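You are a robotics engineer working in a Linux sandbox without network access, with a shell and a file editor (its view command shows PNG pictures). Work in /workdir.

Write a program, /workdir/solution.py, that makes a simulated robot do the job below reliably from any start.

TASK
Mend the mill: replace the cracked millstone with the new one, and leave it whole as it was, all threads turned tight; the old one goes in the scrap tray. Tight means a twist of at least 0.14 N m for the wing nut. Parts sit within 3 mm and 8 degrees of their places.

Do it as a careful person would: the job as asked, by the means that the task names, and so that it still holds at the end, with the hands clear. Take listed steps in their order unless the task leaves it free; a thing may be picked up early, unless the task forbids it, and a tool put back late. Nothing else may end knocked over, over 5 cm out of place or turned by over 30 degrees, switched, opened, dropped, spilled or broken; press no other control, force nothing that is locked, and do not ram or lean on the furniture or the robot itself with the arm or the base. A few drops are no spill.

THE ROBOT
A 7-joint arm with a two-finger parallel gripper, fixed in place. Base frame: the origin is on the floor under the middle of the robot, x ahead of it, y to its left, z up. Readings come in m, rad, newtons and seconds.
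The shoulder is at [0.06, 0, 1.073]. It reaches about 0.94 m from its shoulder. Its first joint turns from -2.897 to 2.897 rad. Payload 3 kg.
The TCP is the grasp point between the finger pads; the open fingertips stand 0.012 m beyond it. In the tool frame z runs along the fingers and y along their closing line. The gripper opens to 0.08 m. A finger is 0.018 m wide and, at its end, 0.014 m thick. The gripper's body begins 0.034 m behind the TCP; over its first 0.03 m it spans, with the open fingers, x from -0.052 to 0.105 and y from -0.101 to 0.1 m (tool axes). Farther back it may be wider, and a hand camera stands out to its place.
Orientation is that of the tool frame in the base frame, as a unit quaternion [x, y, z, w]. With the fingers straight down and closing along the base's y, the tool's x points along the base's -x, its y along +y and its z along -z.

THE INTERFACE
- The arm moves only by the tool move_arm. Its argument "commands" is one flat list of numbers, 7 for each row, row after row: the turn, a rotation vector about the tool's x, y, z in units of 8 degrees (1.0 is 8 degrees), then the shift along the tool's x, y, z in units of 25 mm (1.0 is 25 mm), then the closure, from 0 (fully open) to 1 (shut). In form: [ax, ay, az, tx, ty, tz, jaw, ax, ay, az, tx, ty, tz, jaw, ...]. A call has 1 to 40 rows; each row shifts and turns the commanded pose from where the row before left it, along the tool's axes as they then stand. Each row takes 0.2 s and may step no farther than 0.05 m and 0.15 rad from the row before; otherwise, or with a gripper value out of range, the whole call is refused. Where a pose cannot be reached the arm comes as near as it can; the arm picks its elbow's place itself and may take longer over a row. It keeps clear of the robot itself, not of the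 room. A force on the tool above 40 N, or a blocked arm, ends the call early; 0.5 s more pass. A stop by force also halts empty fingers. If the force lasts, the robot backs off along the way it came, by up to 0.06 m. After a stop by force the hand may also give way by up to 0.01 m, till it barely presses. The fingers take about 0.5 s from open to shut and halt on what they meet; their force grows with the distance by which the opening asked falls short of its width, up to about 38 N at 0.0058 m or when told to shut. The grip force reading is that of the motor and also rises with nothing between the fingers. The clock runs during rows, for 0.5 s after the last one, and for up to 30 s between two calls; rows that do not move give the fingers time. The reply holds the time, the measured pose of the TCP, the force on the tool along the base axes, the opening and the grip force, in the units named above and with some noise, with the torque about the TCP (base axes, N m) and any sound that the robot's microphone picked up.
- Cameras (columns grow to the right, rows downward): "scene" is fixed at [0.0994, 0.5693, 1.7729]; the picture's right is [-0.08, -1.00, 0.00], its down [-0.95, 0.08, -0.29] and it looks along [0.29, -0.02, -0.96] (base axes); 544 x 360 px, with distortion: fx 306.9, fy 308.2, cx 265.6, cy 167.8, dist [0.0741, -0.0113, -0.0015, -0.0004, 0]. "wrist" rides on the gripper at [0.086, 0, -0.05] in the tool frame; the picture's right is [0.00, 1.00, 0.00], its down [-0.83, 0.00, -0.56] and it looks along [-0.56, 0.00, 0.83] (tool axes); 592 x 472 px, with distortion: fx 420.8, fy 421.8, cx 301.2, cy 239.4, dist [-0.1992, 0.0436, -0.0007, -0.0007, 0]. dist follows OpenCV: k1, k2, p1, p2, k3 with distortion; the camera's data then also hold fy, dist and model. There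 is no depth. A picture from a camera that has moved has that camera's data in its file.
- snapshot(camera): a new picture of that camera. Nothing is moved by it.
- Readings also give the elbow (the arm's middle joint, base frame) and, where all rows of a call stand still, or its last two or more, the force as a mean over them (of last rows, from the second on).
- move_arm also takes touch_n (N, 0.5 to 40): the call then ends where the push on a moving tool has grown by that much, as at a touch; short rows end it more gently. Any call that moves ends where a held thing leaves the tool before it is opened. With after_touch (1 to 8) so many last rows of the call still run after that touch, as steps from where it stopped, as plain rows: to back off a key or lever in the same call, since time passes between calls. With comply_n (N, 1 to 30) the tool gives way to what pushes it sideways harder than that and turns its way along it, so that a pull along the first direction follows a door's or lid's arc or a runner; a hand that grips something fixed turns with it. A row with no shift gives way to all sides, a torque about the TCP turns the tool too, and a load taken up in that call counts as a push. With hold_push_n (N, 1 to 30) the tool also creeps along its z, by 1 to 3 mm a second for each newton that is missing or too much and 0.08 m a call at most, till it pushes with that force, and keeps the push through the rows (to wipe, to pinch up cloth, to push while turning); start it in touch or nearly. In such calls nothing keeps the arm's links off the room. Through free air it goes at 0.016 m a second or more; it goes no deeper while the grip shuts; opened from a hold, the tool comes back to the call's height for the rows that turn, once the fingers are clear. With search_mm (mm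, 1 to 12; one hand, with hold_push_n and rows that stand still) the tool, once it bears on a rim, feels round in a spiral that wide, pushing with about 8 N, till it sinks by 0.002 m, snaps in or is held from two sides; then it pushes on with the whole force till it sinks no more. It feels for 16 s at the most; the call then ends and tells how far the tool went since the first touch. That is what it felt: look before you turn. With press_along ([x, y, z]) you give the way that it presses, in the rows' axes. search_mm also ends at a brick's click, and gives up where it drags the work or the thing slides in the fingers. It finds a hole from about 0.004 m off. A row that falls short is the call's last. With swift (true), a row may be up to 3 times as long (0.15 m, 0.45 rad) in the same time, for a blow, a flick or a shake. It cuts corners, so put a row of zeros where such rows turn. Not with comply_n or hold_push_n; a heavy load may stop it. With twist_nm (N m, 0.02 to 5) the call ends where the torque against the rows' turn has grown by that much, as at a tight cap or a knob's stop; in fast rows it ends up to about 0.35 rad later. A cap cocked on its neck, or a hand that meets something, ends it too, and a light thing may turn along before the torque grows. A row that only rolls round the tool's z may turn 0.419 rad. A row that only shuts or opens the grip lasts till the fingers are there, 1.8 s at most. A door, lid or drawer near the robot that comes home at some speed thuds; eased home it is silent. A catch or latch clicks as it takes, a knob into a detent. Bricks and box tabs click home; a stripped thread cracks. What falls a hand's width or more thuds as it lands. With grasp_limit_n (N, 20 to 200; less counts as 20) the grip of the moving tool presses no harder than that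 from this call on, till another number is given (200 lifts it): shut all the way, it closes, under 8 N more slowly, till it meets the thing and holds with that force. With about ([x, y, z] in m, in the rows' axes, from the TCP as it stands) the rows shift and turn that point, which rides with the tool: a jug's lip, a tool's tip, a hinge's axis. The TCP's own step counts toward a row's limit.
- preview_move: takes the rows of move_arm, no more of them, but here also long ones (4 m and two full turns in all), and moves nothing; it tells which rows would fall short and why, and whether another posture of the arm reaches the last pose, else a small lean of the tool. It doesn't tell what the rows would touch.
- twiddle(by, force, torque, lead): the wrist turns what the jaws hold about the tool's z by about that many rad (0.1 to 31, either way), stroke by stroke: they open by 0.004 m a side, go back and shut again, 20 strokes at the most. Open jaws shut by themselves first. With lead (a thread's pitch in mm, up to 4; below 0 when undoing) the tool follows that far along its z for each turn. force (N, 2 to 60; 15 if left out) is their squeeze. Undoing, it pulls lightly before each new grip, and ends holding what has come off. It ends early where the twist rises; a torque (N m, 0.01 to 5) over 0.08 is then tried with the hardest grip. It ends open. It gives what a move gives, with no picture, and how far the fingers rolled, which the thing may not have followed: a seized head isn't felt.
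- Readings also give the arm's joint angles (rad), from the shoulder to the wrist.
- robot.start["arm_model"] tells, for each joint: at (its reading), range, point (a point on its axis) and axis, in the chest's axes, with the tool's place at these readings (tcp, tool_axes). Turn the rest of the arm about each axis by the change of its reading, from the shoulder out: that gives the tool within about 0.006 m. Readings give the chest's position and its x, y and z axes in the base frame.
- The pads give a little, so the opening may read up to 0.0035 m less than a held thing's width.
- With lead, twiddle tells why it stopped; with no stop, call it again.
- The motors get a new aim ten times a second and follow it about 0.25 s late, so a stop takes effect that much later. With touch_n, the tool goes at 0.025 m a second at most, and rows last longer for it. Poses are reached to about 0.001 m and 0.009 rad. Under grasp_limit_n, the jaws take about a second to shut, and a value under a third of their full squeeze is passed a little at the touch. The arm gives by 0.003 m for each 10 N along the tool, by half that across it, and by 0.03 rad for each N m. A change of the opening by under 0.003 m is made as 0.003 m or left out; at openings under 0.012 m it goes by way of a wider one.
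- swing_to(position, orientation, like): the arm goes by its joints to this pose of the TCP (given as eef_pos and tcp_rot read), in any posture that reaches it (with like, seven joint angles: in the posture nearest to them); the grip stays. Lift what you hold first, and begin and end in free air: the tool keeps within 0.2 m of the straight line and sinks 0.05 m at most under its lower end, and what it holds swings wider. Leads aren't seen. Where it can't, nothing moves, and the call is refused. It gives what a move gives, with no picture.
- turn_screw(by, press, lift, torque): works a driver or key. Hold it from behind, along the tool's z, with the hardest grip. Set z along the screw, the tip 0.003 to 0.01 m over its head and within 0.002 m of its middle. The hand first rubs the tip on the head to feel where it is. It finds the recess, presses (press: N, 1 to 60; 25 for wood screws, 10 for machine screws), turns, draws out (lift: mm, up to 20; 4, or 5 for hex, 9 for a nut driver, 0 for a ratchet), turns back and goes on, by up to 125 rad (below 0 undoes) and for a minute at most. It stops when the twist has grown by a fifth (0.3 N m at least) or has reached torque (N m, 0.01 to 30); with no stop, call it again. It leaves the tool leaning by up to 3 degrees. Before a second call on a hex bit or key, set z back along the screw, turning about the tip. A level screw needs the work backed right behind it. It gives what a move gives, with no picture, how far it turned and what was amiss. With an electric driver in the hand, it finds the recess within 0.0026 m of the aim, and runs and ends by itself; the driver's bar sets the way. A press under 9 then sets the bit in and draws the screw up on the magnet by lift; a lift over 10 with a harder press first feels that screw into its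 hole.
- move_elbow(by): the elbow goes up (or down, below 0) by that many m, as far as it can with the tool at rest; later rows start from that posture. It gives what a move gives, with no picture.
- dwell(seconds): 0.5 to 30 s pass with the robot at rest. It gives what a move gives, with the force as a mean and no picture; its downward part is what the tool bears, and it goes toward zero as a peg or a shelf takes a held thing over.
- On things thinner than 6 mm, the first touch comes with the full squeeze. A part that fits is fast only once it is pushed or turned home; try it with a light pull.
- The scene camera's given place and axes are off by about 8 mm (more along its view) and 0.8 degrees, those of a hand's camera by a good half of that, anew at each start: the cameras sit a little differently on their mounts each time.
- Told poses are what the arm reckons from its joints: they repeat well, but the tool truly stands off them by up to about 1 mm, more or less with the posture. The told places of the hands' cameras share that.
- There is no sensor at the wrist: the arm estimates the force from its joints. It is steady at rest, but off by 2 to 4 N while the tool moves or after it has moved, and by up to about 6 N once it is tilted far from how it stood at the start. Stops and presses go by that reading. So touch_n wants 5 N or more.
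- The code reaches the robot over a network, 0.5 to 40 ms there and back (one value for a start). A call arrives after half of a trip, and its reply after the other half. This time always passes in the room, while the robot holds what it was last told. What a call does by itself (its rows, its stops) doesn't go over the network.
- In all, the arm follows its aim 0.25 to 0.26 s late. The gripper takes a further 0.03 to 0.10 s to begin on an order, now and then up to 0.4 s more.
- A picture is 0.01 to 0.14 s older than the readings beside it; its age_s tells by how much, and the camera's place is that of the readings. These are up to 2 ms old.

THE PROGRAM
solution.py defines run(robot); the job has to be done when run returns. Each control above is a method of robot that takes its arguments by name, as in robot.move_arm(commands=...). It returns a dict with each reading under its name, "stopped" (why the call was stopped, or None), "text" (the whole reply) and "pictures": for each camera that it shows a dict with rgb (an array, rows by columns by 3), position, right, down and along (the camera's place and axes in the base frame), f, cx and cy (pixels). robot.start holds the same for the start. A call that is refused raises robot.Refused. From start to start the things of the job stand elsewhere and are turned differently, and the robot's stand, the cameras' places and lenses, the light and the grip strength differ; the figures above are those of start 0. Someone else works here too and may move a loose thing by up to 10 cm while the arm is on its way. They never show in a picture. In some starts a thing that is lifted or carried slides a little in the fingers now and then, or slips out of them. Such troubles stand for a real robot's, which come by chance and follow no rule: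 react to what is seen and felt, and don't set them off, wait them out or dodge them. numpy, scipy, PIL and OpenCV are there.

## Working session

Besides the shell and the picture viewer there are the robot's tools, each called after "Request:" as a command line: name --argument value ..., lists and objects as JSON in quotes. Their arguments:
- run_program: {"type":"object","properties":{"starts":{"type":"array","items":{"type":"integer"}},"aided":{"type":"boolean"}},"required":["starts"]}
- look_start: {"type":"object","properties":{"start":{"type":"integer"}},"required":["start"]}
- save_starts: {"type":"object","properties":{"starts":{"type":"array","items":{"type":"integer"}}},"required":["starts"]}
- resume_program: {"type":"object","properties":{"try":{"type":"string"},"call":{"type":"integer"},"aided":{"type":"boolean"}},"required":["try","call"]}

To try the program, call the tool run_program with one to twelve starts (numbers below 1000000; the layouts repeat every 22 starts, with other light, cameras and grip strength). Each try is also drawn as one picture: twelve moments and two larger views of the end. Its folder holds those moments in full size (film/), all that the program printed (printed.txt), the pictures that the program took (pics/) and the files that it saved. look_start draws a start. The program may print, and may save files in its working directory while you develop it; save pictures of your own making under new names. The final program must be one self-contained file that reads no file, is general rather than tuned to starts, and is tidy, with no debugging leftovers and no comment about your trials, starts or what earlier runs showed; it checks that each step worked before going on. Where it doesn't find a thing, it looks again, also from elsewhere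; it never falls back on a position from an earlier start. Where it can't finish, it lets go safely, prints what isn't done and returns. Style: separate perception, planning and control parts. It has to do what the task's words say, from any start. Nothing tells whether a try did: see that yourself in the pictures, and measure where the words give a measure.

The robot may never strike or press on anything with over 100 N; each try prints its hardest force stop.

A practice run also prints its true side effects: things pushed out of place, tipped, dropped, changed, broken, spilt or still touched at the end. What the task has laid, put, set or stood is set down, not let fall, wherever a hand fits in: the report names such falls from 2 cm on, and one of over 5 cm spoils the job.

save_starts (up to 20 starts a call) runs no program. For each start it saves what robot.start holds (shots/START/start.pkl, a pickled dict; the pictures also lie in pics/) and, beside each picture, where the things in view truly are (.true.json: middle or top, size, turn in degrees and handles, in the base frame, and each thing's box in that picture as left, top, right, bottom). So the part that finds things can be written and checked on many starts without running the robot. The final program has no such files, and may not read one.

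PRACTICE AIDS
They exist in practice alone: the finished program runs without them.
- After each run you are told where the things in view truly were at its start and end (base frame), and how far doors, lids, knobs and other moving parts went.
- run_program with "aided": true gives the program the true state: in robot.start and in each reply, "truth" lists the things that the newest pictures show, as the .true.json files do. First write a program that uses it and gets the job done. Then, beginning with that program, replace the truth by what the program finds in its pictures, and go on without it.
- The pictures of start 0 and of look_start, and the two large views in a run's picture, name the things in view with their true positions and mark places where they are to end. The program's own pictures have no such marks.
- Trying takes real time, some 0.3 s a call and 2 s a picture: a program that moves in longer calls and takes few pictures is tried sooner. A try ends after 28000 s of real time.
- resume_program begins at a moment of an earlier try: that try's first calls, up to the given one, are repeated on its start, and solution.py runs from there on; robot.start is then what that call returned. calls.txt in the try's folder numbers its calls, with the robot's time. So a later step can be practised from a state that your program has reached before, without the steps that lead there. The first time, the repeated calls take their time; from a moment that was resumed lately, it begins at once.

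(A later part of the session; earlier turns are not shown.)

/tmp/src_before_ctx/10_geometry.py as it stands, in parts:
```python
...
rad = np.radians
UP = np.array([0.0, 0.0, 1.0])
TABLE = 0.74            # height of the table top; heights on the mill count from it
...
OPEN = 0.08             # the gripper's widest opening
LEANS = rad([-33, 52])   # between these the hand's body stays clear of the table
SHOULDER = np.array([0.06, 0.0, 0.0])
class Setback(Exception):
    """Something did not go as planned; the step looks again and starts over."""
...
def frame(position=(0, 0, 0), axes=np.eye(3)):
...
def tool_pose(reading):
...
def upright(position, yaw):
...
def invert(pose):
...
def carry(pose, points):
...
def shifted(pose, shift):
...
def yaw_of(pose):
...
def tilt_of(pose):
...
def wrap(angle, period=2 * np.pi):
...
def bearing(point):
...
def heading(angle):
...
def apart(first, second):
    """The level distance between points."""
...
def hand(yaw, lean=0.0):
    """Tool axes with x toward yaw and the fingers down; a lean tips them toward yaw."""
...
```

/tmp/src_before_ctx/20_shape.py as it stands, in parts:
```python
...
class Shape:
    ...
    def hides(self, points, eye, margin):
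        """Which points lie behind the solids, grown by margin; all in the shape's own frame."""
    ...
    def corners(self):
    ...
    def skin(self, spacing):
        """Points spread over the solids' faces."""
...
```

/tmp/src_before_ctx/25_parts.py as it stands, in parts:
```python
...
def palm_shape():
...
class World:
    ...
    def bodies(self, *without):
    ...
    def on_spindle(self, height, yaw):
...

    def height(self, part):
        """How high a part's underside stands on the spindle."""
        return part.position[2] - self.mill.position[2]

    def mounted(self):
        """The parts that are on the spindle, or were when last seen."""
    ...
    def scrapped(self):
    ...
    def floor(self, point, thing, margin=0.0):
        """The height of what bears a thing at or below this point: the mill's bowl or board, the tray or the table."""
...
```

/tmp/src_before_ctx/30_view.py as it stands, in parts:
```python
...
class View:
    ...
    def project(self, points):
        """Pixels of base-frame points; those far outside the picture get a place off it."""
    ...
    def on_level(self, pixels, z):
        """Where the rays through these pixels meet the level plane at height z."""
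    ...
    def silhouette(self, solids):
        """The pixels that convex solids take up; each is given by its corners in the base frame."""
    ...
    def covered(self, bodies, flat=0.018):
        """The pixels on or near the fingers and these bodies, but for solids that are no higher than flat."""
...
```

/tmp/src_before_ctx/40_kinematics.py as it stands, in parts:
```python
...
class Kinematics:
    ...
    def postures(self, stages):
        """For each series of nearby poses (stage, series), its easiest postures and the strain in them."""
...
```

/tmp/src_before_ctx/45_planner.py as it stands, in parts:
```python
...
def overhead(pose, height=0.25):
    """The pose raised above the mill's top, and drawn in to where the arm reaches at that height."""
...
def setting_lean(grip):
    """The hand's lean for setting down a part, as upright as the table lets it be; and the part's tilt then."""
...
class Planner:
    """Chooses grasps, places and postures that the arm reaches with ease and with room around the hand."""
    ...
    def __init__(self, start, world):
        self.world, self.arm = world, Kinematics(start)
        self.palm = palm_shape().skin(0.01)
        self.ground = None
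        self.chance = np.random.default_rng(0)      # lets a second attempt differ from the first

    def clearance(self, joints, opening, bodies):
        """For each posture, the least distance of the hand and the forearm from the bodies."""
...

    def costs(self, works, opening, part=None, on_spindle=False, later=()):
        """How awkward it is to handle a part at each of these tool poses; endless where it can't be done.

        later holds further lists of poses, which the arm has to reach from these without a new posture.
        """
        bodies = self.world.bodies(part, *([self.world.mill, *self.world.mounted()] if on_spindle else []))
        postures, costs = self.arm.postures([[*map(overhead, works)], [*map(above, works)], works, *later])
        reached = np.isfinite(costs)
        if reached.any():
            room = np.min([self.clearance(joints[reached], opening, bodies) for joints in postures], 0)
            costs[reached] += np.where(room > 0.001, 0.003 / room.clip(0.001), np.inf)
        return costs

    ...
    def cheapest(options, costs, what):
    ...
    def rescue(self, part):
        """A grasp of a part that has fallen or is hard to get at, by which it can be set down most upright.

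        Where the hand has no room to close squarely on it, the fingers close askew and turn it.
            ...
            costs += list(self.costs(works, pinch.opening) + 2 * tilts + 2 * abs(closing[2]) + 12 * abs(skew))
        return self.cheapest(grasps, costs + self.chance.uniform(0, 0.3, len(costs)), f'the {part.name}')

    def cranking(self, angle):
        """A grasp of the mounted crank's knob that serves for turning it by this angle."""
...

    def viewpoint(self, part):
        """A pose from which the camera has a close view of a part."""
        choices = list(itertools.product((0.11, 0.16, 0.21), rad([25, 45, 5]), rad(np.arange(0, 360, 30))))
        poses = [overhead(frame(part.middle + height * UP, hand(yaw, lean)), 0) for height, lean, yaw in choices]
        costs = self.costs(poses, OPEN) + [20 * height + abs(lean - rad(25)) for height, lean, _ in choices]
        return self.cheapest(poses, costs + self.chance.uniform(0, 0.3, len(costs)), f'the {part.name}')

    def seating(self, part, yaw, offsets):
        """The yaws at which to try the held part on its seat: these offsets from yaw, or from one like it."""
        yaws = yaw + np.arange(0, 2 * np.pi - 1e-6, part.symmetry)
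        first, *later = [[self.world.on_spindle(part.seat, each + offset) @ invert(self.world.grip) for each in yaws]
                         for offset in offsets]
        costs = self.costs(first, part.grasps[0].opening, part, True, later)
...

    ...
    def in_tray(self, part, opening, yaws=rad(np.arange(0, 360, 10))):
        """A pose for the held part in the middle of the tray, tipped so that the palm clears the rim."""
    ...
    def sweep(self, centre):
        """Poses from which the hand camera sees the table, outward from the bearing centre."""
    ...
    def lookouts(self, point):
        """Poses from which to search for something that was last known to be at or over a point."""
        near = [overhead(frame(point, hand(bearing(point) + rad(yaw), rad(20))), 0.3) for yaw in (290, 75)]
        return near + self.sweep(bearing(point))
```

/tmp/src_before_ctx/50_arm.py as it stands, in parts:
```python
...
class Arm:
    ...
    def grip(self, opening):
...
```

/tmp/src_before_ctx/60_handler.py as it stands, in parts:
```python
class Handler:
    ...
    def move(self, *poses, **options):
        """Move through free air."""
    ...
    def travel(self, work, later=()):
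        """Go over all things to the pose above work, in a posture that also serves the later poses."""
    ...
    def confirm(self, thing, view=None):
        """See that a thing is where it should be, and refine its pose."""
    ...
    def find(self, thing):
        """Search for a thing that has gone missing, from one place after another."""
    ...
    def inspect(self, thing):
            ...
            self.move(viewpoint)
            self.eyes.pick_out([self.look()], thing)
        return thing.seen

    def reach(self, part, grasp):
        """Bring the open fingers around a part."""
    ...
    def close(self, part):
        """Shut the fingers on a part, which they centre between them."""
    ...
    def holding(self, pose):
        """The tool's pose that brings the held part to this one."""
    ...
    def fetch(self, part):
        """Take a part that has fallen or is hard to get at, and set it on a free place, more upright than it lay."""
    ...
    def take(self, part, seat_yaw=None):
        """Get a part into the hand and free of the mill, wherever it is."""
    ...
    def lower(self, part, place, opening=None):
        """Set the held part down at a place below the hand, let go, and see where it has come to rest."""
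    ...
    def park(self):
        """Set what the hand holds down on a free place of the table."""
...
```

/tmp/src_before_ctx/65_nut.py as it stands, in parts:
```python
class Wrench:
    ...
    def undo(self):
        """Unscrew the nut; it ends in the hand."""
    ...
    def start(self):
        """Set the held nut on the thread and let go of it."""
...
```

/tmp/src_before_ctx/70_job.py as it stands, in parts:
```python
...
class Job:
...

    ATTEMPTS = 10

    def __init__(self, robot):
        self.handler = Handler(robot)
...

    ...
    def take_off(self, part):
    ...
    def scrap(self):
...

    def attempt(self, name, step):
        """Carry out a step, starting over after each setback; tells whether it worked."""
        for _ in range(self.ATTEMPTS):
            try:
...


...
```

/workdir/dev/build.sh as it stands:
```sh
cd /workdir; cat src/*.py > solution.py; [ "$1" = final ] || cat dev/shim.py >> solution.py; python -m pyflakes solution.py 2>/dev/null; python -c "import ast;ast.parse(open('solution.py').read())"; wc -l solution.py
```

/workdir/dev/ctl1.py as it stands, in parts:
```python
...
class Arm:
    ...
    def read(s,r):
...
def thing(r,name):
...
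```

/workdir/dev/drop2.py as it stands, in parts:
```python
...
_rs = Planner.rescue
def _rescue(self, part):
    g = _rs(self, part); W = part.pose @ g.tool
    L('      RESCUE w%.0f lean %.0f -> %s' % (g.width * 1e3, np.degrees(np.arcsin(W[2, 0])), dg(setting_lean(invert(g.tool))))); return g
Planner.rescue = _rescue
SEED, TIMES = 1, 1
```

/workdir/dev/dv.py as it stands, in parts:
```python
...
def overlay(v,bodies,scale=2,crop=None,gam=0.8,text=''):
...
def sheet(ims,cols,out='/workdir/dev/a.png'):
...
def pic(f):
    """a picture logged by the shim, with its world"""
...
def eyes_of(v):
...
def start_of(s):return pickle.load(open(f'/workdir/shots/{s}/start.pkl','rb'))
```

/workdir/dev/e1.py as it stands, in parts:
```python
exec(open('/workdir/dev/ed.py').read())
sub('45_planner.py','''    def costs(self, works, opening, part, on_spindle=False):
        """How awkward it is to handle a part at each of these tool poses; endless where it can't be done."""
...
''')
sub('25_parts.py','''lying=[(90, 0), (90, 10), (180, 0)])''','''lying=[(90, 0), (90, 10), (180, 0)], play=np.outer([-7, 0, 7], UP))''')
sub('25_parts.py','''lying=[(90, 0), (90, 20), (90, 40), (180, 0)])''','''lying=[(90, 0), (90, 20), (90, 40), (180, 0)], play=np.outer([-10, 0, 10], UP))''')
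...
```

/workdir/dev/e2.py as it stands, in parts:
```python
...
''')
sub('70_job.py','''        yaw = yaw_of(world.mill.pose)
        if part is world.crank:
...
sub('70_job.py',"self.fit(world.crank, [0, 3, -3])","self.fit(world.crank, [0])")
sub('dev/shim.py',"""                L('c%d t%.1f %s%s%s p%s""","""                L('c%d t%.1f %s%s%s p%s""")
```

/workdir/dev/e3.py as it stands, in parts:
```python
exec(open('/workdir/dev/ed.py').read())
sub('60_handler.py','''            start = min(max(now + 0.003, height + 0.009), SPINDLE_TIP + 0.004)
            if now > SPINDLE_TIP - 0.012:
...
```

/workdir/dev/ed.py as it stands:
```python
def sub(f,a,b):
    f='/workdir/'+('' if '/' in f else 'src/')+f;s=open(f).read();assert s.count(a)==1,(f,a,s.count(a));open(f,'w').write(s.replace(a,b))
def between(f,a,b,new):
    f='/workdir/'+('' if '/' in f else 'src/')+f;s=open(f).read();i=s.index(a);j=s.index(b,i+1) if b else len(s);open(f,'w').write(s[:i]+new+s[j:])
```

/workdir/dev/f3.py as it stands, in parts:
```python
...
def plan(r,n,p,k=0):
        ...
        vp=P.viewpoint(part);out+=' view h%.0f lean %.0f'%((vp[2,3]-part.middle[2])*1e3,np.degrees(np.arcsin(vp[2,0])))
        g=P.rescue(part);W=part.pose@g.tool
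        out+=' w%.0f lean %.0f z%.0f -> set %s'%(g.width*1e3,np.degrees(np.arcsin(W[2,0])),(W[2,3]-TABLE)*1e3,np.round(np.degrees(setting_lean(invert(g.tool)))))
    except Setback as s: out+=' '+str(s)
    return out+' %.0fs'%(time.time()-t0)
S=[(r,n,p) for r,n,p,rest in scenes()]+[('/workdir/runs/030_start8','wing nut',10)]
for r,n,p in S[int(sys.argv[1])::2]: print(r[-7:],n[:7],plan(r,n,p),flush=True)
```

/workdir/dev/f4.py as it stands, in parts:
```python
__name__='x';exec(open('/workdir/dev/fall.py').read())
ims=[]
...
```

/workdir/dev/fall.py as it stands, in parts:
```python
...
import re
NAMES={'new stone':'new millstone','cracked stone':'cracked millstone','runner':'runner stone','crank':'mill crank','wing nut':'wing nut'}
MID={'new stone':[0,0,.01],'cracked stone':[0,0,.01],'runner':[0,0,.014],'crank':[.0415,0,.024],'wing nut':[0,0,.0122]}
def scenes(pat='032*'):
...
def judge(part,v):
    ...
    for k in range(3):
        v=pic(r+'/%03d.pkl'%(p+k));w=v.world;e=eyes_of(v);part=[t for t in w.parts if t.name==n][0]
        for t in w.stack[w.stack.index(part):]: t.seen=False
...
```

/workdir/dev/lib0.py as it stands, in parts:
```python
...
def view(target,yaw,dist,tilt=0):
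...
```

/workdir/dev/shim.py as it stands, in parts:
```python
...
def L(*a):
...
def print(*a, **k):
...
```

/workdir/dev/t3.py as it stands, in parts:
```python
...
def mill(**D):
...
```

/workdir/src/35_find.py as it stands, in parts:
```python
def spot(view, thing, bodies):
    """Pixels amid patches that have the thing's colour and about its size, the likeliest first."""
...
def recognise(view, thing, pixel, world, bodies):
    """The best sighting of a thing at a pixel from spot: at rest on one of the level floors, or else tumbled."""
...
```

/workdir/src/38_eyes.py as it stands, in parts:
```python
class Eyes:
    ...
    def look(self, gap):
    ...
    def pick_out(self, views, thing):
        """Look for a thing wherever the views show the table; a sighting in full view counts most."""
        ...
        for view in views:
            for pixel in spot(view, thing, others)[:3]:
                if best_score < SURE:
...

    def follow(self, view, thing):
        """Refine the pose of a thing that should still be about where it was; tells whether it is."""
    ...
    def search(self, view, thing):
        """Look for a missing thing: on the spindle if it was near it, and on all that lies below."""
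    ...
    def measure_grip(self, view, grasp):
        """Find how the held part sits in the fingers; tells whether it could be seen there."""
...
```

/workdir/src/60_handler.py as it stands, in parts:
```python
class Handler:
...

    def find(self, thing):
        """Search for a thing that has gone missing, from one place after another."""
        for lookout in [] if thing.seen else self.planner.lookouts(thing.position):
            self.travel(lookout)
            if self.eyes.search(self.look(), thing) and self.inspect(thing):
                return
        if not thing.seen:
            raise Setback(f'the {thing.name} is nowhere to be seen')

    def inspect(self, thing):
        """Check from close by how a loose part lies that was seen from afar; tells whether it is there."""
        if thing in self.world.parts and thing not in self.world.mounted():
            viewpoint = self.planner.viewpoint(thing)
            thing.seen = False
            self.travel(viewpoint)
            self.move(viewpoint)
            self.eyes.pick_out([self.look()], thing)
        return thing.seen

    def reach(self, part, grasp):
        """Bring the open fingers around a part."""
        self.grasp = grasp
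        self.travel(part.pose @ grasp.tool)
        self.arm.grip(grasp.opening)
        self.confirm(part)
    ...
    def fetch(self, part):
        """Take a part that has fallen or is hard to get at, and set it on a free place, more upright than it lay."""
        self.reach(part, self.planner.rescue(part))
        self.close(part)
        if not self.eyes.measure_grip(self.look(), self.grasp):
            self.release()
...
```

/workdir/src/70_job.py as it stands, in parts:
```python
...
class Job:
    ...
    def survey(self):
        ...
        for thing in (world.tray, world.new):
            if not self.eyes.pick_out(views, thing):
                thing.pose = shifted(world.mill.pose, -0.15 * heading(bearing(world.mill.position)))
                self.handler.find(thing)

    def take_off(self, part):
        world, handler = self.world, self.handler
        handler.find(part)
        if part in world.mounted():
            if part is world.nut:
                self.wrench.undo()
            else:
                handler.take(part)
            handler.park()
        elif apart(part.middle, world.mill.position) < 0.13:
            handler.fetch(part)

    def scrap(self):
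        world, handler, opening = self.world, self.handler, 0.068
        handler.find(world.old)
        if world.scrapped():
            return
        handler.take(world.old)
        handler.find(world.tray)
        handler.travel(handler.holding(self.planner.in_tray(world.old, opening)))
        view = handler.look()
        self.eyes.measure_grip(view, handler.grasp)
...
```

```bash
cd /workdir && OMP_NUM_THREADS=1 python - <<'E'
__name__='x';exec(open('/workdir/dev/fall.py').read())
ims=[]
for r,n,p,rest in scenes():
    for k in ([0] if (r[-7:],n)==('start16','crank') else [0,1,2] if (r[-7:],n)==('_start0','cracked stone') else []):
        v=pic(r+'/%03d.pkl'%(p+k));w=v.world;e=eyes_of(v);part=[t for t in w.parts if t.name==n][0]
        for t in w.stack[w.stack.index(part):]: t.seen=False
        part.pose=w.on_spindle(0.16,0);ok=e.search(v,part);print(ok,carry(invert(w.mill.pose),part.middle))
        ims.append(overlay(v,[(part.shape,part.pose)] if ok else [],1.3))
sheet(ims,2)
E
```

```text
False [0.   0.   0.17]
True [0.247  0.0422 0.0123]
False [0.   0.   0.17]
True [ 0.1923 -0.1307  0.0745]
```

View /workdir/dev/a.png

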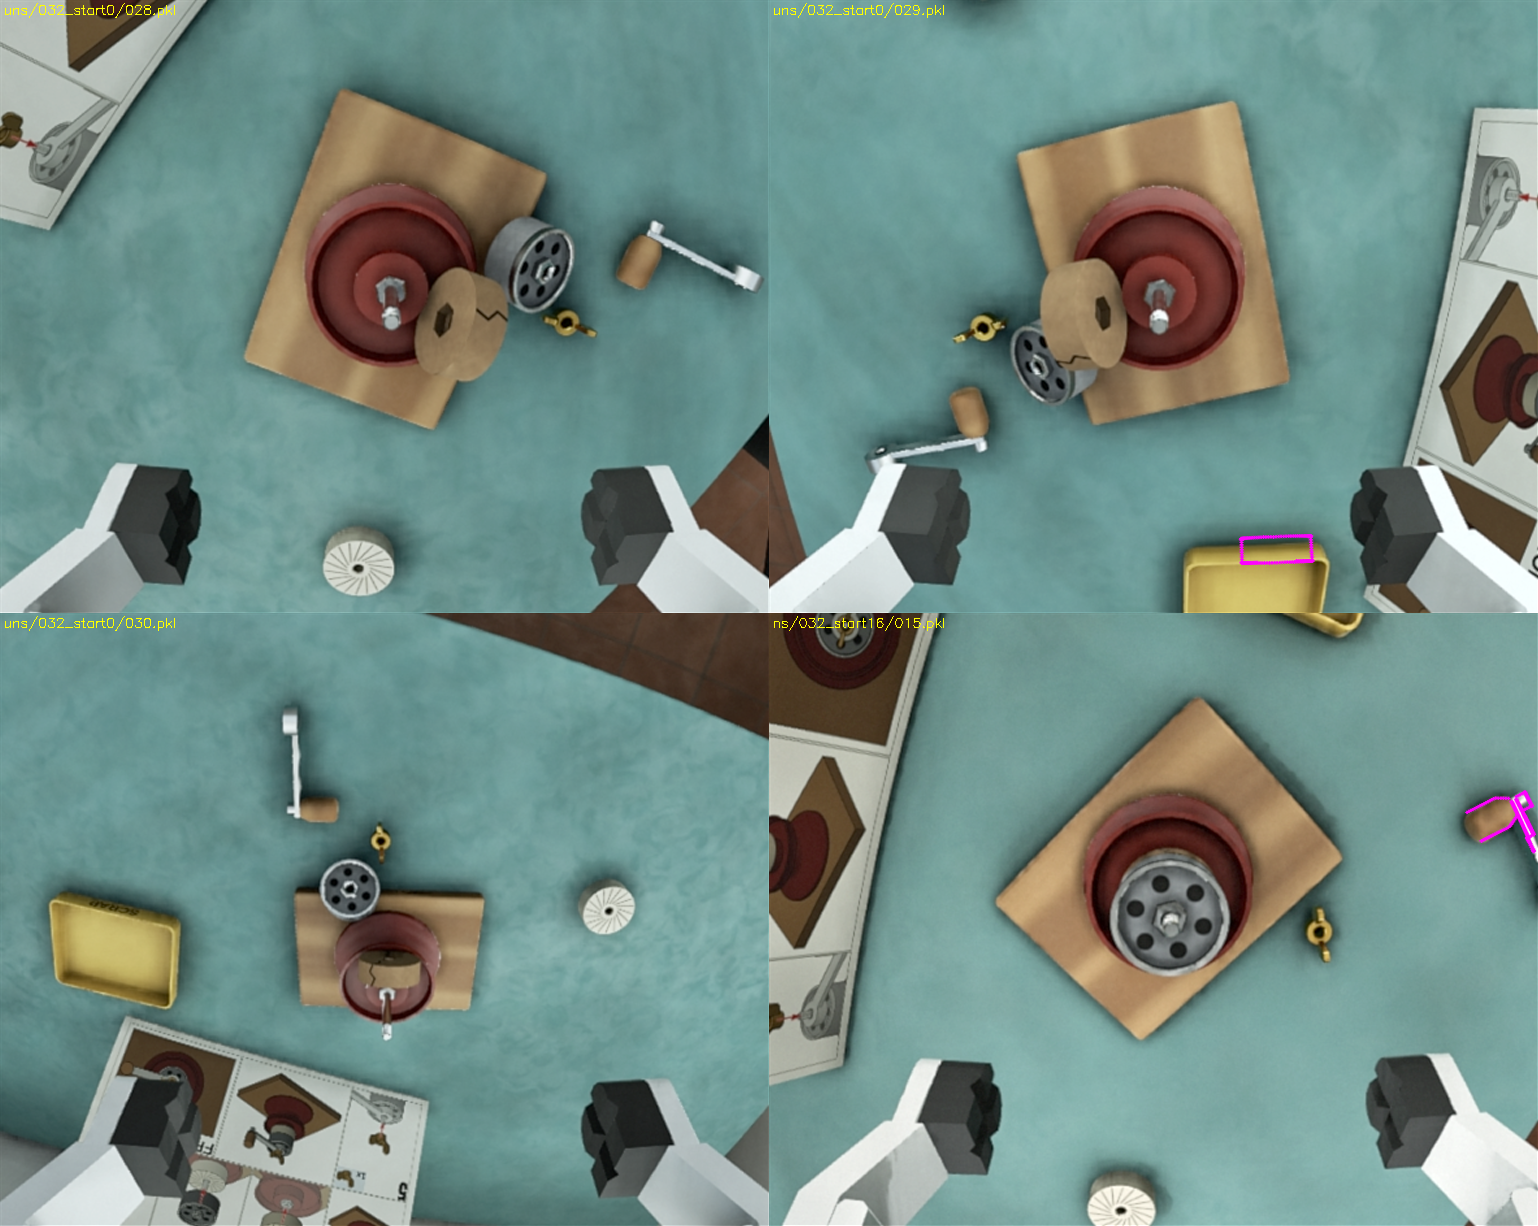

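```bash
cd /workdir && python - <<'E'
exec(open('dev/ed.py').read())
between('35_find.py','def spot(','def recognise(','''def spot(view, thing, world, bodies):
    """Pixels amid patches that have the thing's colour and about its size, the likeliest first."""
    ground = view.mask('table') | view.mask('tan') | view.mask('yellow') | view.mask('red')
    regions = [~view.covered(bodies), ~view.covered(bodies, 0)]     # it may touch a flat body of its own colour
    if thing in world.parts:
        regions.append(regions[1] ^ ~view.covered(world.bodies(thing, world.mill)))
        regions[2] &= ~regions[0]       # or lie in the mill's bowl
    height, found = TABLE + thing.spot[2], []
    for region in regions:
        mask = cv2.morphologyEx((view.mask(thing.colour) & region).astype(np.uint8), cv2.MORPH_OPEN, np.ones((3, 3)))
        mask = cv2.morphologyEx(mask, cv2.MORPH_CLOSE, np.ones((5, 5)))
        for outline in cv2.findContours(mask, cv2.RETR_EXTERNAL, cv2.CHAIN_APPROX_NONE)[0]:
            moments = cv2.moments(cv2.convexHull(view.on_level(outline[:, 0], height)[:, :2].astype(np.float32)))
            if len(outline) < 12 or not thing.area / 5 < moments['m00'] < thing.area * 5:
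                continue
            place = np.array([moments['m10'] / moments['m00'], moments['m01'] / moments['m00'], height])
            patch = cv2.fillConvexPoly(np.zeros_like(mask), cv2.convexHull(outline), 1)
            around = cv2.dilate(patch, np.ones((19, 19))) > cv2.dilate(patch, np.ones((11, 11)))
            if (around.any() and ground[around].mean() > 0.35 and apart(place, SHOULDER) < 1.0
                    and all(apart(place, other) > 0.01 for _, other in found)):
                found.append((abs(np.log(moments['m00'] / thing.area)) - ground[around].mean(), place))
    return [view.project(place) for _, place in sorted(found, key=lambda entry: entry[0])]


''')
E
OMP_NUM_THREADS=1 python - <<'E'
exec(open('/workdir/dev/dv.py').read())
for f,pts in [('032_start0/028',[(260,215),(290,160),(300,200),(360,255),(260,110),(20,60)]),('032_start16/015',[(255,215),(290,160)]),('036_start1/019',[(200,190),(260,200),(220,120)])]:
    v=pic('/workdir/runs/%s.pkl'%f)
    for x,y in pts:
        r,g,b=v.colour[y,x]+.04;print(f,x,y,'warm %.2f cold %.2f green %.2f'%(r/g,b/g,g))
E
```

```text
032_start0/028 260 215 warm 3.30 cold 0.91 green 0.34
032_start0/028 290 160 warm 4.61 cold 0.81 green 0.19
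032_start0/028 300 200 warm 3.56 cold 0.91 green 0.33
032_start0/028 360 255 warm 1.88 cold 0.72 green 0.84
032_start0/028 260 110 warm 1.91 cold 0.69 green 0.92
032_start0/028 20 60 warm 1.46 cold 0.99 green 1.46
032_start16/015 255 215 warm 3.54 cold 0.90 green 0.12
032_start16/015 290 160 warm 4.51 cold 0.88 green 0.10
036_start1/019 200 190 warm 3.60 cold 0.86 green 0.17
036_start1/019 260 200 warm 2.67 cold 0.96 green 0.36
036_start1/019 220 120 warm 2.24 cold 0.94 green 0.51
```

```bash
cd /workdir && python - <<'E'
exec(open('dev/ed.py').read())
between('35_find.py',"    ground = view.mask('table')","    height, found","""    ground = view.mask('table') | view.mask('tan') | view.mask('yellow')
    regions = [~view.covered(bodies), ~view.covered(bodies, 0)]     # it may touch a flat body of its own colour
    if thing in world.parts:
        bowl = view.silhouette([world.bowl()]) > 0
        regions.append(bowl & ~view.covered(world.bodies(thing, world.mill)))
        ground |= bowl
""")
sub('38_eyes.py','spot(view, thing, others)[:3]','spot(view, thing, self.world, others)[:3]')
sub('25_parts.py','''    def height(self, part):''','''    def bowl(self):
        """Points round the inside of the bowl's rim."""
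        return self.mill.position + 0.044 * heading(rad(np.arange(0, 360, 15))) + 0.0735 * UP

    def height(self, part):''')
# viewpoint
between('45_planner.py','    def viewpoint(','    def seating(','''    def viewpoint(self, part):
        """A pose from which the camera has a close and free view of a part, with room around the open hand."""
        choices = list(itertools.product((0.11, 0.16, 0.21), rad([25, 45, 5]), rad(np.arange(0, 360, 30))))
        poses = [overhead(frame(part.middle + height * UP, hand(yaw, lean)), 0) for height, lean, yaw in choices]
        costs = self.costs(poses, OPEN, margin=0.015) + [20 * height + abs(lean - rad(25)) for height, lean, _ in choices]
        points = carry(part.pose, part.shape.corners())
        for shape, pose in self.world.bodies(part):
            back = invert(pose)
            costs += [5 * shape.hides(carry(back, points), carry(back @ tool, self.eye), 0.001).mean() for tool in poses]
        return self.cheapest(poses, costs + self.chance.uniform(0, 0.3, len(costs)), f'the {part.name}')

''')
sub('45_planner.py','''on_spindle=False, later=()):''','''on_spindle=False, later=(), margin=0.001):''')
sub('45_planner.py','np.where(room > 0.001, 0.003 / room.clip(0.001), np.inf)','np.where(room > margin, 0.003 / room.clip(margin), np.inf)')
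sub('45_planner.py','''        self.palm = palm_shape().skin(0.01)
''','''        self.palm = palm_shape().skin(0.01)
        self.eye = carry(invert(tool_pose(start)), start['pictures']['wrist']['position'])
''')
# rescue -> None
sub('45_planner.py','''by which it can be set down most upright.
''','''by which it can be set down most upright; or None.
''')
sub('45_planner.py','''        return self.cheapest(grasps, costs + self.chance.uniform(0, 0.3, len(costs)), f'the {part.name}')
''','''        if np.isfinite(costs).any():
            return grasps[np.argmin(costs + self.chance.uniform(0, 0.3, len(costs)))]
''')
between('60_handler.py','    def find(self','    def reach(','''    def find(self, thing):
        """Search for a thing that has gone missing, from one place after another."""
        last = thing.pose
        for lookout in [] if thing.seen else self.planner.lookouts(thing.position):
            self.travel(lookout)
            if self.eyes.search(self.look(), thing) and self.inspect(thing):
                return
            thing.pose = last
        if not thing.seen:
            raise Setback(f'the {thing.name} is nowhere to be seen')

    def inspect(self, thing):
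        """Check from close by how a loose part lies that was seen from afar; tells whether it is there."""
        if thing in self.world.parts and thing not in self.world.mounted():
            viewpoint = self.planner.viewpoint(thing)
            thing.seen = False
            self.arm.grip(OPEN)
            self.travel(viewpoint)
            self.move(viewpoint)
            view = self.look()
            return self.eyes.pick_out([view], thing) or self.eyes.follow(view, thing)
        return True

''')
sub('60_handler.py','''        self.reach(part, self.planner.rescue(part))
        self.close(part)
''','''        grasp = self.planner.rescue(part)
        if not grasp:
            part.seen = False
            raise Setback(f'the hand cannot get at the {part.name}')
        self.reach(part, grasp)
        self.close(part)
''')
sub('70_job.py','''            if not self.eyes.pick_out(views, thing):
                thing.pose = shifted(world.mill.pose, -0.15 * heading(bearing(world.mill.position)))
                self.handler.find(thing)
''','''            if not self.eyes.pick_out(views, thing):
                thing.pose = shifted(world.mill.pose, -0.15 * heading(bearing(world.mill.position)))
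            thing.seen &= tilt_of(thing.pose) < rad(7)      # how else it lies takes a closer look
            self.handler.find(thing)
''')
between('70_job.py','    def take_off(','    def scrap(','''    def take_off(self, part):
        world, handler = self.world, self.handler
        handler.find(part)
        if part in world.mounted():
            if part is world.nut:
                self.wrench.undo()
            else:
                handler.take(part)
            handler.park()
        self.clear_mill()

    def clear_mill(self):
        """Move the parts that have fallen on or beside the mill to free places, as far as the hand gets at them."""
        world = self.world
        for part in (world.runner, world.crank, world.nut):
            if part not in world.mounted() and apart(part.middle, world.mill.position) < 0.16:
                self.handler.find(part)
                if self.planner.rescue(part):
                    self.handler.fetch(part)

''')
sub('70_job.py','''        handler.find(world.old)
        if world.scrapped():
            return
        handler.take(world.old)
''','''        handler.find(world.old)
        if world.scrapped():
            return
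        handler.take(world.old)
''')
E
grep -n "parking\|merit" src/45_planner.py | head; OMP_NUM_THREADS=1 python - <<'E'
__name__='x';exec(open('/workdir/dev/fall.py').read())
ims=[]
for r,n,p,rest in scenes():
    for k in ([0,1,2] if (r[-7:],n)==('_start0','cracked stone') else []):
        v=pic(r+'/%03d.pkl'%(p+k));w=v.world;e=eyes_of(v);part=[t for t in w.parts if t.name==n][0]
        for t in w.stack[w.stack.index(part):]: t.seen=False
        part.pose=w.on_spindle(0.16,0);t0=time.time();ok=e.search(v,part);print(ok,carry(invert(w.mill.pose),part.middle),judge(part,v),time.time()-t0)
# distances of parked parts from the mill
for r in sorted(glob.glob('/workdir/runs/03[36]*')):
    fs=sorted(glob.glob(r+'/*.pkl'))
    if len(fs)<25: continue
    w=pic(fs[24]).world;print(r[-11:],{t.name:int(1e3*apart(t.middle,w.mill.position)) for t in w.parts})
E
```

```text
132:    def parking(self, part, tool, opening):
139:        merit = 3 * room.clip(None, 0.11) - apart(points, world.mill.position)
140:        merit -= 10 * (room < 0.06) + 3 * (np.abs(apart(points, SHOULDER) - 0.56) - 0.12).clip(0)
142:        for index in np.argsort(-merit)[:8]:
147:                costs.append(0.05 * abs(angle) - merit[index])
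True [-0.0005 -0.0393  0.0997] err [0 0 0] tilt 71/109 10.922635078430176
True [0.247  0.0422 0.0123] err [252 -64 -88] tilt 51/109 7.294440984725952
True [-0.0157 -0.0104  0.0924] err [ 2 32 -8] tilt 89/109 4.001753330230713
033_start23 {'new stone': 187, 'cracked stone': 257, 'runner': 260, 'crank': 277, 'wing nut': 263}
033_start25 {'new stone': 273, 'cracked stone': 0, 'runner': 210, 'crank': 227, 'wing nut': 188}
033_start26 {'new stone': 202, 'cracked stone': 463, 'runner': 339, 'crank': 216, 'wing nut': 191}
033_start31 {'new stone': 273, 'cracked stone': 295, 'runner': 174, 'crank': 228, 'wing nut': 240}
033_start33 {'new stone': 188, 'cracked stone': 310, 'runner': 234, 'crank': 174, 'wing nut': 245}
033_start34 {'new stone': 213, 'cracked stone': 1, 'runner': 320, 'crank': 203, 'wing nut': 216}
/036_start0 {'new stone': 247, 'cracked stone': 0, 'runner': 279, 'crank': 219, 'wing nut': 190}
/036_start1 {'new stone': 187, 'cracked stone': 0, 'runner': 0, 'crank': 30, 'wing nut': 75}
/036_start3 {'new stone': 273, 'cracked stone': 242, 'runner': 217, 'crank': 229, 'wing nut': 323}
/036_start9 {'new stone': 273, 'cracked stone': 0, 'runner': 225, 'crank': 220, 'wing nut': 219}
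```

```bash
cd /workdir && python - <<'E'
exec(open('dev/ed.py').read())
sub('60_handler.py','''            view = self.look()
            return self.eyes.pick_out([view], thing) or self.eyes.follow(view, thing)
        return True
''','''            self.eyes.pick_out([self.look()], thing)
        return thing.seen
''')
between('70_job.py','        self.clear_mill()\n','    def scrap(','''        self.attempt('clear the mill', self.clear_mill, 2)

    def clear_mill(self):
        """Move the parts that have fallen on or beside the mill to free places, as far as the hand gets at them."""
        world = self.world
        for part in (world.runner, world.crank, world.nut):
            if part not in world.mounted() and world.floor(part.middle, part, 0.04) > TABLE + 0.01:
                self.handler.find(part)
                if self.planner.rescue(part):
                    self.handler.fetch(part)

''')
sub('70_job.py','''        handler.find(world.old)
        if world.scrapped():
            return
        handler.take(world.old)
        handler.find(world.tray)
        handler.travel(handler.holding(self.planner.in_tray(world.old, opening)))
        view = handler.look()
        self.eyes.measure_grip(view, handler.grasp)
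        handler.confirm(world.tray, view)
        yaw = yaw_of(world.old.pose)
        handler.lower(world.old, self.planner.in_tray(world.old, opening, [yaw]), opening)
        if not world.scrapped():
            raise Setback('the cracked stone is not in the tray')
''','''        handler.find(world.old)
        if not world.scrapped():
            handler.take(world.old)
            handler.find(world.tray)
            handler.travel(handler.holding(self.planner.in_tray(world.old, opening)))
            view = handler.look()
            self.eyes.measure_grip(view, handler.grasp)
            handler.confirm(world.tray, view)
            handler.lower(world.old, self.planner.in_tray(world.old, opening, [yaw_of(world.old.pose)]), opening)
        if not world.scrapped():
            raise Setback('the cracked stone is not in the tray')
        self.attempt('clear the mill', self.clear_mill, 2)
''')
sub('70_job.py','''    ATTEMPTS = 10

''','')
sub('70_job.py','def attempt(self, name, step):','def attempt(self, name, step, times=10):')
sub('70_job.py','range(self.ATTEMPTS)','range(times)')
sub('45_planner.py','''        near = [overhead(frame(point, hand(bearing(point) + rad(yaw), rad(20))), 0.3) for yaw in (290, 75)]
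        return near + self.sweep(bearing(point))
''','''        yaws = bearing(point) + rad(self.chance.uniform([250, 75], [330, 150]))
        return [overhead(frame(point, hand(yaw, rad(20))), 0.3) for yaw in yaws] + self.sweep(bearing(point))
''')
sub('dev/shim.py','''    def attempt(self, name, step):
        L('=====', name); return att(self, name, step)''','''    def attempt(self, name, step, *a):
        L('=====', name); return att(self, name, step, *a)''')
sub('dev/drop2.py','''    g = _rs(self, part); W =''','''    g = _rs(self, part)
    if not g: L('      RESCUE none'); return g
    W =''')
sub('dev/f3.py',"g=P.rescue(part);W=","g=P.rescue(part)\n        if not g:\n            for t in w.stack:t.seen=t is part\n            out+=' (STRIPPED)';g=P.rescue(part)\n        if not g:return out+' NONE'\n        W=")
E
(OMP_NUM_THREADS=1 python dev/f3.py 0 > /tmp/fa.txt 2>&1 &  OMP_NUM_THREADS=1 python dev/f3.py 1 > /tmp/fb.txt 2>&1; wait); cat /tmp/fa.txt /tmp/fb.txt
```

```text
_start0 wing nu err [0 0 0] tilt 0/0 view h110 lean 25 w39 lean -1 z20 -> set [-1.  0.] 2s
_start0 runner err [0 1 0] tilt 38/37 view h110 lean 25 w58 lean -1 z31 -> set [36.  4.] 4s
_start1 wing nu err [-3  2 -2] tilt 0/0 view h110 lean 25 w39 lean 41 z36 -> set [41.  0.] 2s
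_start1 runner err [-3  2  0] tilt 0/0 proper
start11 crank err [ 1 -1  0] tilt 157/158 view h110 lean 25 w13 lean -22 z28 -> set [48. 90.] 2s
start12 wing nu err [ 0 -1  0] tilt 0/0 view h110 lean 25 w39 lean -1 z20 -> set [-1.  0.] 2s
start12 runner err [-1 -3 -1] tilt 155/155 view h110 lean 25 w58 lean -12 z46 -> set [52. 91.] 4s
start13 wing nu err [1 0 0] tilt 92/90 view h110 lean 25 w39 lean 41 z15 -> set [43. 90.] 2s
start13 runner err [2 1 1] tilt 88/86 view h110 lean 25 w58 lean -22 z33 -> set [52. 14.] 2s
start16 wing nu err [ 1 -2  0] tilt 0/0 view h110 lean 25 w17 lean 31 z15 -> set [31.  0.] 2s
start16 runner err [ 1 -1  0] tilt 0/0 proper
start17 wing nu err [ 0 -1  0] tilt 90/90 view h110 lean 25 w14 lean 41 z15 -> set [ 0. 90.] 1s
start18 wing nu err [0 1 0] tilt 90/90 view h110 lean 25 w39 lean -22 z15 -> set [52. 47.] 2s
start18 runner err [3 1 1] tilt 91/86 view h110 lean 25 w58 lean -22 z33 -> set [52. 16.] 2s
_start3 wing nu err [-1  0 -2] tilt 119/120 view h110 lean 25 w39 lean -12 z31 -> set [17. 90.] 2s
_start3 runner err [0 1 1] tilt 161/162 view h110 lean 25 w58 lean 52 z45 -> set [-33. 109.] 5s
_start9 wing nu err [ 0 -1  0] tilt 0/0 view h110 lean 25 w39 lean 9 z20 -> set [9. 0.] 2s
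_start9 runner err [ 0  1 -1] tilt 0/0 proper
_start8 wing nu err [-1  8 -2] tilt 89/75 view h110 lean 25 (STRIPPED) NONE
_start0 crank err [1 3 3] tilt 92/91 view h110 lean 25 w22 lean 52 z21 -> set [-33.   7.] 1s
_start0 cracked err [0 0 0] tilt 71/109 view h110 lean 25 w58 lean -12 z103 -> set [ 7. 90.] 1s
_start1 crank not found
start11 wing nu err [ 1  0 -5] tilt 0/0 proper
start11 cracked err [ 1 -2  1] tilt 23/23 view h110 lean 25 w58 lean -1 z27 -> set [22.  2.] 5s
start12 crank err [-2  0 -5] tilt 91/91 view h110 lean 25 w22 lean 20 z18 -> set [21. 90.] 1s
start12 cracked err [ 0 -1  1] tilt 56/56 view h110 lean 25 w58 lean 41 z34 -> set [-15.   5.] 2s
start13 crank err [ 0 -1  0] tilt 158/158 view h110 lean 25 w13 lean -12 z28 -> set [52. 95.] 1s
start13 cracked err [0 0 1] tilt 0/0 proper
start16 crank err [38 29 44] tilt 119/91 view h110 lean 25 w13 lean 41 z63 -> set [ 52. 109.] 1s
start16 cracked err [ 1 -1  1] tilt 0/0 proper
start17 crank err [1 1 1] tilt 7/12 proper
start18 crank err [ 0  1 -1] tilt 91/91 view h110 lean 25 w22 lean 20 z15 -> set [21. 90.] 1s
start18 cracked err [2 1 3] tilt 43/43 view h110 lean 25 w58 lean 20 z33 -> set [-23.   1.] 3s
_start3 crank err [1 0 3] tilt 81/91 view h110 lean 25 w22 lean -33 z22 -> set [48.  0.] 1s
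_start3 cracked err [1 0 1] tilt 34/34 view h110 lean 25 w58 lean -1 z32 -> set [33.  4.] 3s
_start9 crank err [-1  1 -2] tilt 0/0 view h110 lean 25 w22 lean 41 z51 -> set [42.  0.] 2s
_start9 cracked err [0 0 1] tilt 0/0 proper
```

```bash
cd /workdir && OMP_NUM_THREADS=1 python - <<'E'
__name__='x';exec(open('/workdir/dev/fall.py').read())
r,n,p='/workdir/runs/030_start8','wing nut',10
v=pic(r+'/%03d.pkl'%p);w=v.world;e=eyes_of(v);part=w.nut
part.pose=w.on_spindle(0.16,0);part.seen=False;e.search(v,part)
for t in w.stack:t.seen=t is part
P=Planner(start_of(8),w);R=[]
pinch=part.pinches[1];closing,point=(part.pose@pinch.tool)[:3,[1,3]].T
C=list(itertools.product(rad(np.arange(0,360,8)),np.linspace(*LEANS,12)))
works=[]
for yaw,lean in C:
    work=frame(point,hand(yaw,lean))@frame(-.004*UP);works.append(shifted(work,max(0,w.floor(point,part,.01)+.015-work[2,3])*UP))
ps,c=P.arm.postures([[*map(overhead,works)],[*map(above,works)],works])
ok=np.isfinite(c)
cl={t.name:np.min([P.clearance(j[ok],pinch.opening,[(t.shape,t.pose)]) for j in ps],0) for t in (w.mill,w.leaflet)}
m=np.minimum(cl['mill'],cl['leaflet']);idx=np.flatnonzero(ok)
for i in np.argsort(-m)[:12]:
    y,l=C[idx[i]];print('yaw-leaflet %.0f skew %.0f lean %.0f'%(np.degrees(wrap(y-yaw_of(w.leaflet.pose))),np.degrees(wrap(y-np.arctan2(-closing[0], closing[1]),np.pi)),np.degrees(l)),{k:round(x[i]*1e3,1) for k,x in cl.items()})
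print(carry(invert(w.leaflet.pose),point))
E
```

```text
yaw-leaflet -88 skew 19 lean -10 {'mill': np.float64(6.2), 'leaflet': np.float64(0.7)}
yaw-leaflet -88 skew 19 lean -18 {'mill': np.float64(0.3), 'leaflet': np.float64(1.0)}
yaw-leaflet -88 skew 19 lean -25 {'mill': np.float64(-3.0), 'leaflet': np.float64(1.6)}
yaw-leaflet -80 skew 27 lean -25 {'mill': np.float64(1.1), 'leaflet': np.float64(-3.3)}
yaw-leaflet -96 skew 11 lean -10 {'mill': np.float64(-3.3), 'leaflet': np.float64(-1.8)}
yaw-leaflet -80 skew 27 lean -18 {'mill': np.float64(6.8), 'leaflet': np.float64(-3.9)}
yaw-leaflet -80 skew 27 lean -10 {'mill': np.float64(9.6), 'leaflet': np.float64(-4.3)}
yaw-leaflet -96 skew 11 lean -18 {'mill': np.float64(-5.3), 'leaflet': np.float64(-1.5)}
yaw-leaflet -72 skew 35 lean -10 {'mill': np.float64(-1.6), 'leaflet': np.float64(-5.4)}
yaw-leaflet 104 skew 31 lean 44 {'mill': np.float64(-5.7), 'leaflet': np.float64(-5.2)}
yaw-leaflet -104 skew 3 lean -18 {'mill': np.float64(-5.8), 'leaflet': np.float64(-6.3)}
yaw-leaflet -104 skew 3 lean -10 {'mill': np.float64(-6.5), 'leaflet': np.float64(-5.4)}
[ 0.0855 -0.009   0.0094]
```

```bash
cd /workdir && python - <<'E'
exec(open('dev/ed.py').read())
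between('45_planner.py','    def rescue(','    def cranking(','''    def rescue(self, part):
        """A grasp by which a part that has fallen or is hard to get at can be set down most upright, or None.

        Where the hand has no room to close squarely on it, the fingers take it aside, or askew so that it turns.
        """
        grasps, costs = [], []
        for pinch, skew, aside in itertools.product(part.pinches, rad([0, -18, 18, -36, 36]), (0, -0.005, 0.005)):
            closing, point = (part.pose @ pinch.tool)[:3, [1, 3]].T
            awkward = 2 * abs(closing[2]) + 12 * abs(skew) + 300 * abs(aside)
            if abs(closing[2]) > 0.5 or awkward > min(costs, default=np.inf):
                continue
            works, lowest = [], self.world.floor(point, part, 0.01) + 0.015
            for side, lean in itertools.product((0, np.pi), np.linspace(*LEANS, 12)):
                axes = hand(np.arctan2(-closing[0], closing[1]) + side + skew, lean)
                work = frame(point + axes @ [aside, 0, -0.004], axes)
                works.append(shifted(work, max(0, lowest - work[2, 3]) * UP))
            tilts = np.array([setting_lean(invert(work) @ part.pose)[1] for work in works])
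            grasps += [pinch._replace(tool=invert(part.pose) @ work) for work in works]
            costs += list(self.costs(works, pinch.opening) + 2 * tilts + awkward)
        if np.isfinite(costs).any():
            return grasps[np.argmin(costs + self.chance.uniform(0, 0.3, len(costs)))]

''')
E
(OMP_NUM_THREADS=1 python dev/f3.py 0 > /tmp/fa.txt 2>&1 &  OMP_NUM_THREADS=1 python dev/f3.py 1 > /tmp/fb.txt 2>&1; wait); cat /tmp/fa.txt /tmp/fb.txt | grep -v proper
```

```text
_start0 wing nu err [0 0 0] tilt 0/0 view h110 lean 25 w17 lean 37 z15 -> set [36.  0.] 1s
_start0 runner err [0 1 0] tilt 38/37 view h110 lean 25 w58 lean -2 z31 -> set [35.  4.] 3s
_start1 wing nu err [-3  2 -2] tilt 0/0 view h110 lean 25 w39 lean 44 z35 -> set [44.  0.] 3s
start11 crank err [ 1 -1  0] tilt 157/158 view h110 lean 25 w13 lean 29 z28 -> set [-33.  98.] 4s
start12 wing nu err [ 0 -1  0] tilt 0/0 view h110 lean 25 w39 lean -10 z20 -> set [-10.   0.] 3s
start12 runner err [-1 -3 -1] tilt 155/155 view h110 lean 25 w58 lean -10 z46 -> set [52. 93.] 4s
start13 wing nu err [1 0 0] tilt 92/90 view h110 lean 25 w39 lean 37 z15 -> set [38. 90.] 1s
start13 runner err [2 1 1] tilt 88/86 view h110 lean 25 w58 lean -25 z33 -> set [52. 11.] 1s
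start16 wing nu err [ 1 -2  0] tilt 0/0 view h110 lean 25 w17 lean -25 z15 -> set [-25.   0.] 1s
start17 wing nu err [ 0 -1  0] tilt 90/90 view h110 lean 25 w14 lean 37 z15 -> set [ 0. 90.] 1s
start18 wing nu err [0 1 0] tilt 90/90 view h110 lean 25 w39 lean -18 z15 -> set [52. 41.] 6s
start18 runner err [3 1 1] tilt 91/86 view h110 lean 25 w58 lean -25 z32 -> set [52. 13.] 1s
_start3 wing nu err [-1  0 -2] tilt 119/120 view h110 lean 25 w39 lean -10 z31 -> set [19. 90.] 2s
_start3 runner err [0 1 1] tilt 161/162 view h110 lean 25 w58 lean -33 z46 -> set [ 52. 109.] 8s
_start9 wing nu err [ 0 -1  0] tilt 0/0 view h110 lean 25 w39 lean 13 z20 -> set [13.  0.] 2s
_start8 wing nu err [-1  8 -2] tilt 89/75 view h110 lean 25 w39 lean -2 z15 -> set [-1. 90.] 5s
_start0 crank err [1 3 3] tilt 92/91 view h110 lean 25 w22 lean 52 z21 -> set [-33.   7.] 1s
_start0 cracked err [0 0 0] tilt 71/109 view h110 lean 25 w58 lean -18 z103 -> set [ 1. 90.] 1s
_start1 crank not found
start11 cracked err [ 1 -2  1] tilt 23/23 view h110 lean 25 w58 lean -2 z27 -> set [21.  2.] 2s
start12 crank err [-2  0 -5] tilt 91/91 view h110 lean 25 w22 lean -18 z18 -> set [52. 22.] 1s
start12 cracked err [ 0 -1  1] tilt 56/56 view h110 lean 25 w58 lean 37 z34 -> set [-19.   5.] 1s
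start13 crank err [ 0 -1  0] tilt 158/158 view h110 lean 25 w13 lean -10 z28 -> set [52. 97.] 1s
start16 crank err [38 29 44] tilt 119/91 view h110 lean 25 w13 lean 37 z63 -> set [ 52. 104.] 1s
start18 crank err [ 0  1 -1] tilt 91/91 view h110 lean 25 w22 lean -18 z15 -> set [52. 21.] 1s
start18 cracked err [2 1 3] tilt 43/43 view h110 lean 25 w58 lean 6 z34 -> set [-33.   4.] 1s
_start3 crank err [1 0 3] tilt 81/91 view h110 lean 25 w22 lean -33 z22 -> set [48.  0.] 1s
_start3 cracked err [1 0 1] tilt 34/34 view h110 lean 25 w58 lean 6 z32 -> set [40.  4.] 1s
_start9 crank err [-1  1 -2] tilt 0/0 view h110 lean 25 w22 lean 44 z51 -> set [45.  0.] 4s
```

```bash
cd /workdir && sed -n '150,162p' runs/030_start8/log.txt | cut -c1-200; grep -n -A4 -B3 'DROP' runs/036_start1/log.txt | cut -c1-200; head -3 runs/030_start8/calls.txt; bash dev/build.sh; python dev/resume.py 030_start8 10 1 'wing nut'
```

```text
c143 t201.9 move_1 p[765.5 -109.4 899.3] g16.1 F[3, -2, 1] Mz0.00 q3 0.15 q7 -2.34  
c144 t203.4 move_5{'touch_n': 10} p[765.1 -108.9 912.7] g16.1 F[-1, -1, -3] Mz0.01 q3 0.16 q7 -2.36  
c145 t205.1 move_4 p[765.0 -108.8 989.4] g16.7 F[0, 1, -2] Mz0.06 q3 0.18 q7 -2.37  
c146 t205.7 swing p[765.0 -108.8 989.6] g0.0 F[1, 0, -1] Mz0.05 [-0.29, 0.6, 0.18, 1.42, -0.11, 1.14, -2.37] the held thing left the tool; the commanded pose is now the measured one 
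c147 t206.8 move_1 p[765.1 -108.8 989.5] g59.8 F[1, 0, -1] Mz0.05 q3 0.18 q7 -2.37  
##### take off the wing nut: the wing nut slipped out of the fingers
c148 t208.5 swing p[764.3 -108.9 1040.0] g59.8 F[2, -1, -4] Mz-0.19 [-0.07, 0.49, -0.01, 1.51, -0.38, 1.08, -1.67]  
c149 pic 010
      SEE mill q0.85 [765.0 -109.0 739.4] yaw[-86.9] tilt[0.0] ERR [-0.0 0.0 -0.6] yaw [0.1] truetilt 0  
      SEE wing nut q0.46 [769.2 -109.9 885.8] yaw[97.0] tilt[0.1] ERR [-97.7 -85.9 147.0] yaw [-18.0] truetilt 75  REJECTED
      SEE wing nut q0.66 [855.0 -11.5 749.0] yaw[66.6] tilt[88.8] ERR [-0.8 7.7 -1.7] yaw [-48.4] truetilt 75  
===== take off the crank
c150 t214.0 swing p[764.8 -125.7 1021.6] g59.8 F[-1, 1, 0] Mz-0.12 [-0.12, 0.54, -0.01, 1.46, -0.25, 1.11, -0.68]  
158-c151 t218.7 move_4 p[584.9 547.1 988.5] g16.1 F[-2, 2, 0] Mz-0.01 q3 0.35 q7 -2.30  
159-c152 t220.4 move_6 p[573.5 374.8 989.6] g80.0 F[0, 1, -2] Mz0.13 q3 0.38 q7 -2.70  thud
160-c153 t221.6 move_1 p[573.5 375.0 989.6] g0.0 F[-1, 0, -1] Mz0.07 q3 0.38 q7 -2.69  
161:##### DROP wing nut [158. -72. 249.]
162-c154 t222.7 move_1 p[573.5 375.0 989.6] g59.5 F[0, 0, -1] Mz0.07 q3 0.38 q7 -2.69  
163-##### take off the wing nut: the wing nut slipped out of the fingers
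164-c155 t224.2 swing p[573.7 374.1 1009.1] g59.5 F[-1, 1, -3] Mz0.03 [0.47, 0.31, 0.22, 1.84, -0.3, 0.98, -2.15]  
165-c156 t225.6 swing p[574.3 375.0 1039.7] g59.5 F[-1, 2, 0] Mz-0.10 [0.68, 0.25, 0.03, 1.86, -0.42, 0.98, -1.61]  
1 2.2 s swing_to
2 2.2 s snapshot
3 4.1 s swing_to
1818 solution.py
```

Request:
resume_program --try "030_start8" --call 147 --aided true

```text
start 8: the program ran to its end; ended at 1367 s after 697 calls; force stops 0; side effects: none; picture: runs/037_start8/film.png
truly, at the start (base frame, m): seed mill foot middle [0.765, -0.109, 0.815], turned -87.0 degrees; new millstone middle [0.481, 0.23, 0.75], turned -72.0 degrees; runner stone middle [0.765, -0.109, 0.856], turned -87.0 degrees; mill crank middle [0.768, -0.151, 0.887], turned -87.0 degrees; wing nut middle [0.765, -0.109, 0.888], turned -87.0 degrees; cracked millstone middle [0.765, -0.109, 0.832], turned -87.0 degrees; scrap tray top [0.586, 0.024, 0.744], turned 95.0 degrees
truly, at the end (base frame, m): seed mill foot middle [0.765, -0.109, 0.815], turned -87.0 degrees; new millstone middle [0.766, -0.108, 0.832], turned 33.0 degrees; runner stone middle [0.766, -0.108, 0.856], turned -87.0 degrees; mill crank middle [0.768, -0.15, 0.887], turned -87.0 degrees; wing nut middle [0.765, -0.109, 0.888], turned -51.0 degrees; cracked millstone middle [0.586, 0.026, 0.754], turned 131.0 degrees; scrap tray top [0.586, 0.024, 0.744], turned 95.0 degrees
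screw on the wing nut: the hand cannot get at the wing nut
screw on the wing nut: the hand cannot get at the wing nut
screw on the wing nut: the hand cannot get at the wing nut
screw on the wing nut: something keeps the fingers off the wing nut
screw on the wing nut: the hand cannot get at the wing nut
screw on the wing nut: the fingers missed the wing nut
screw on the wing nut: the fingers missed the wing nut
The mill is mended.
```

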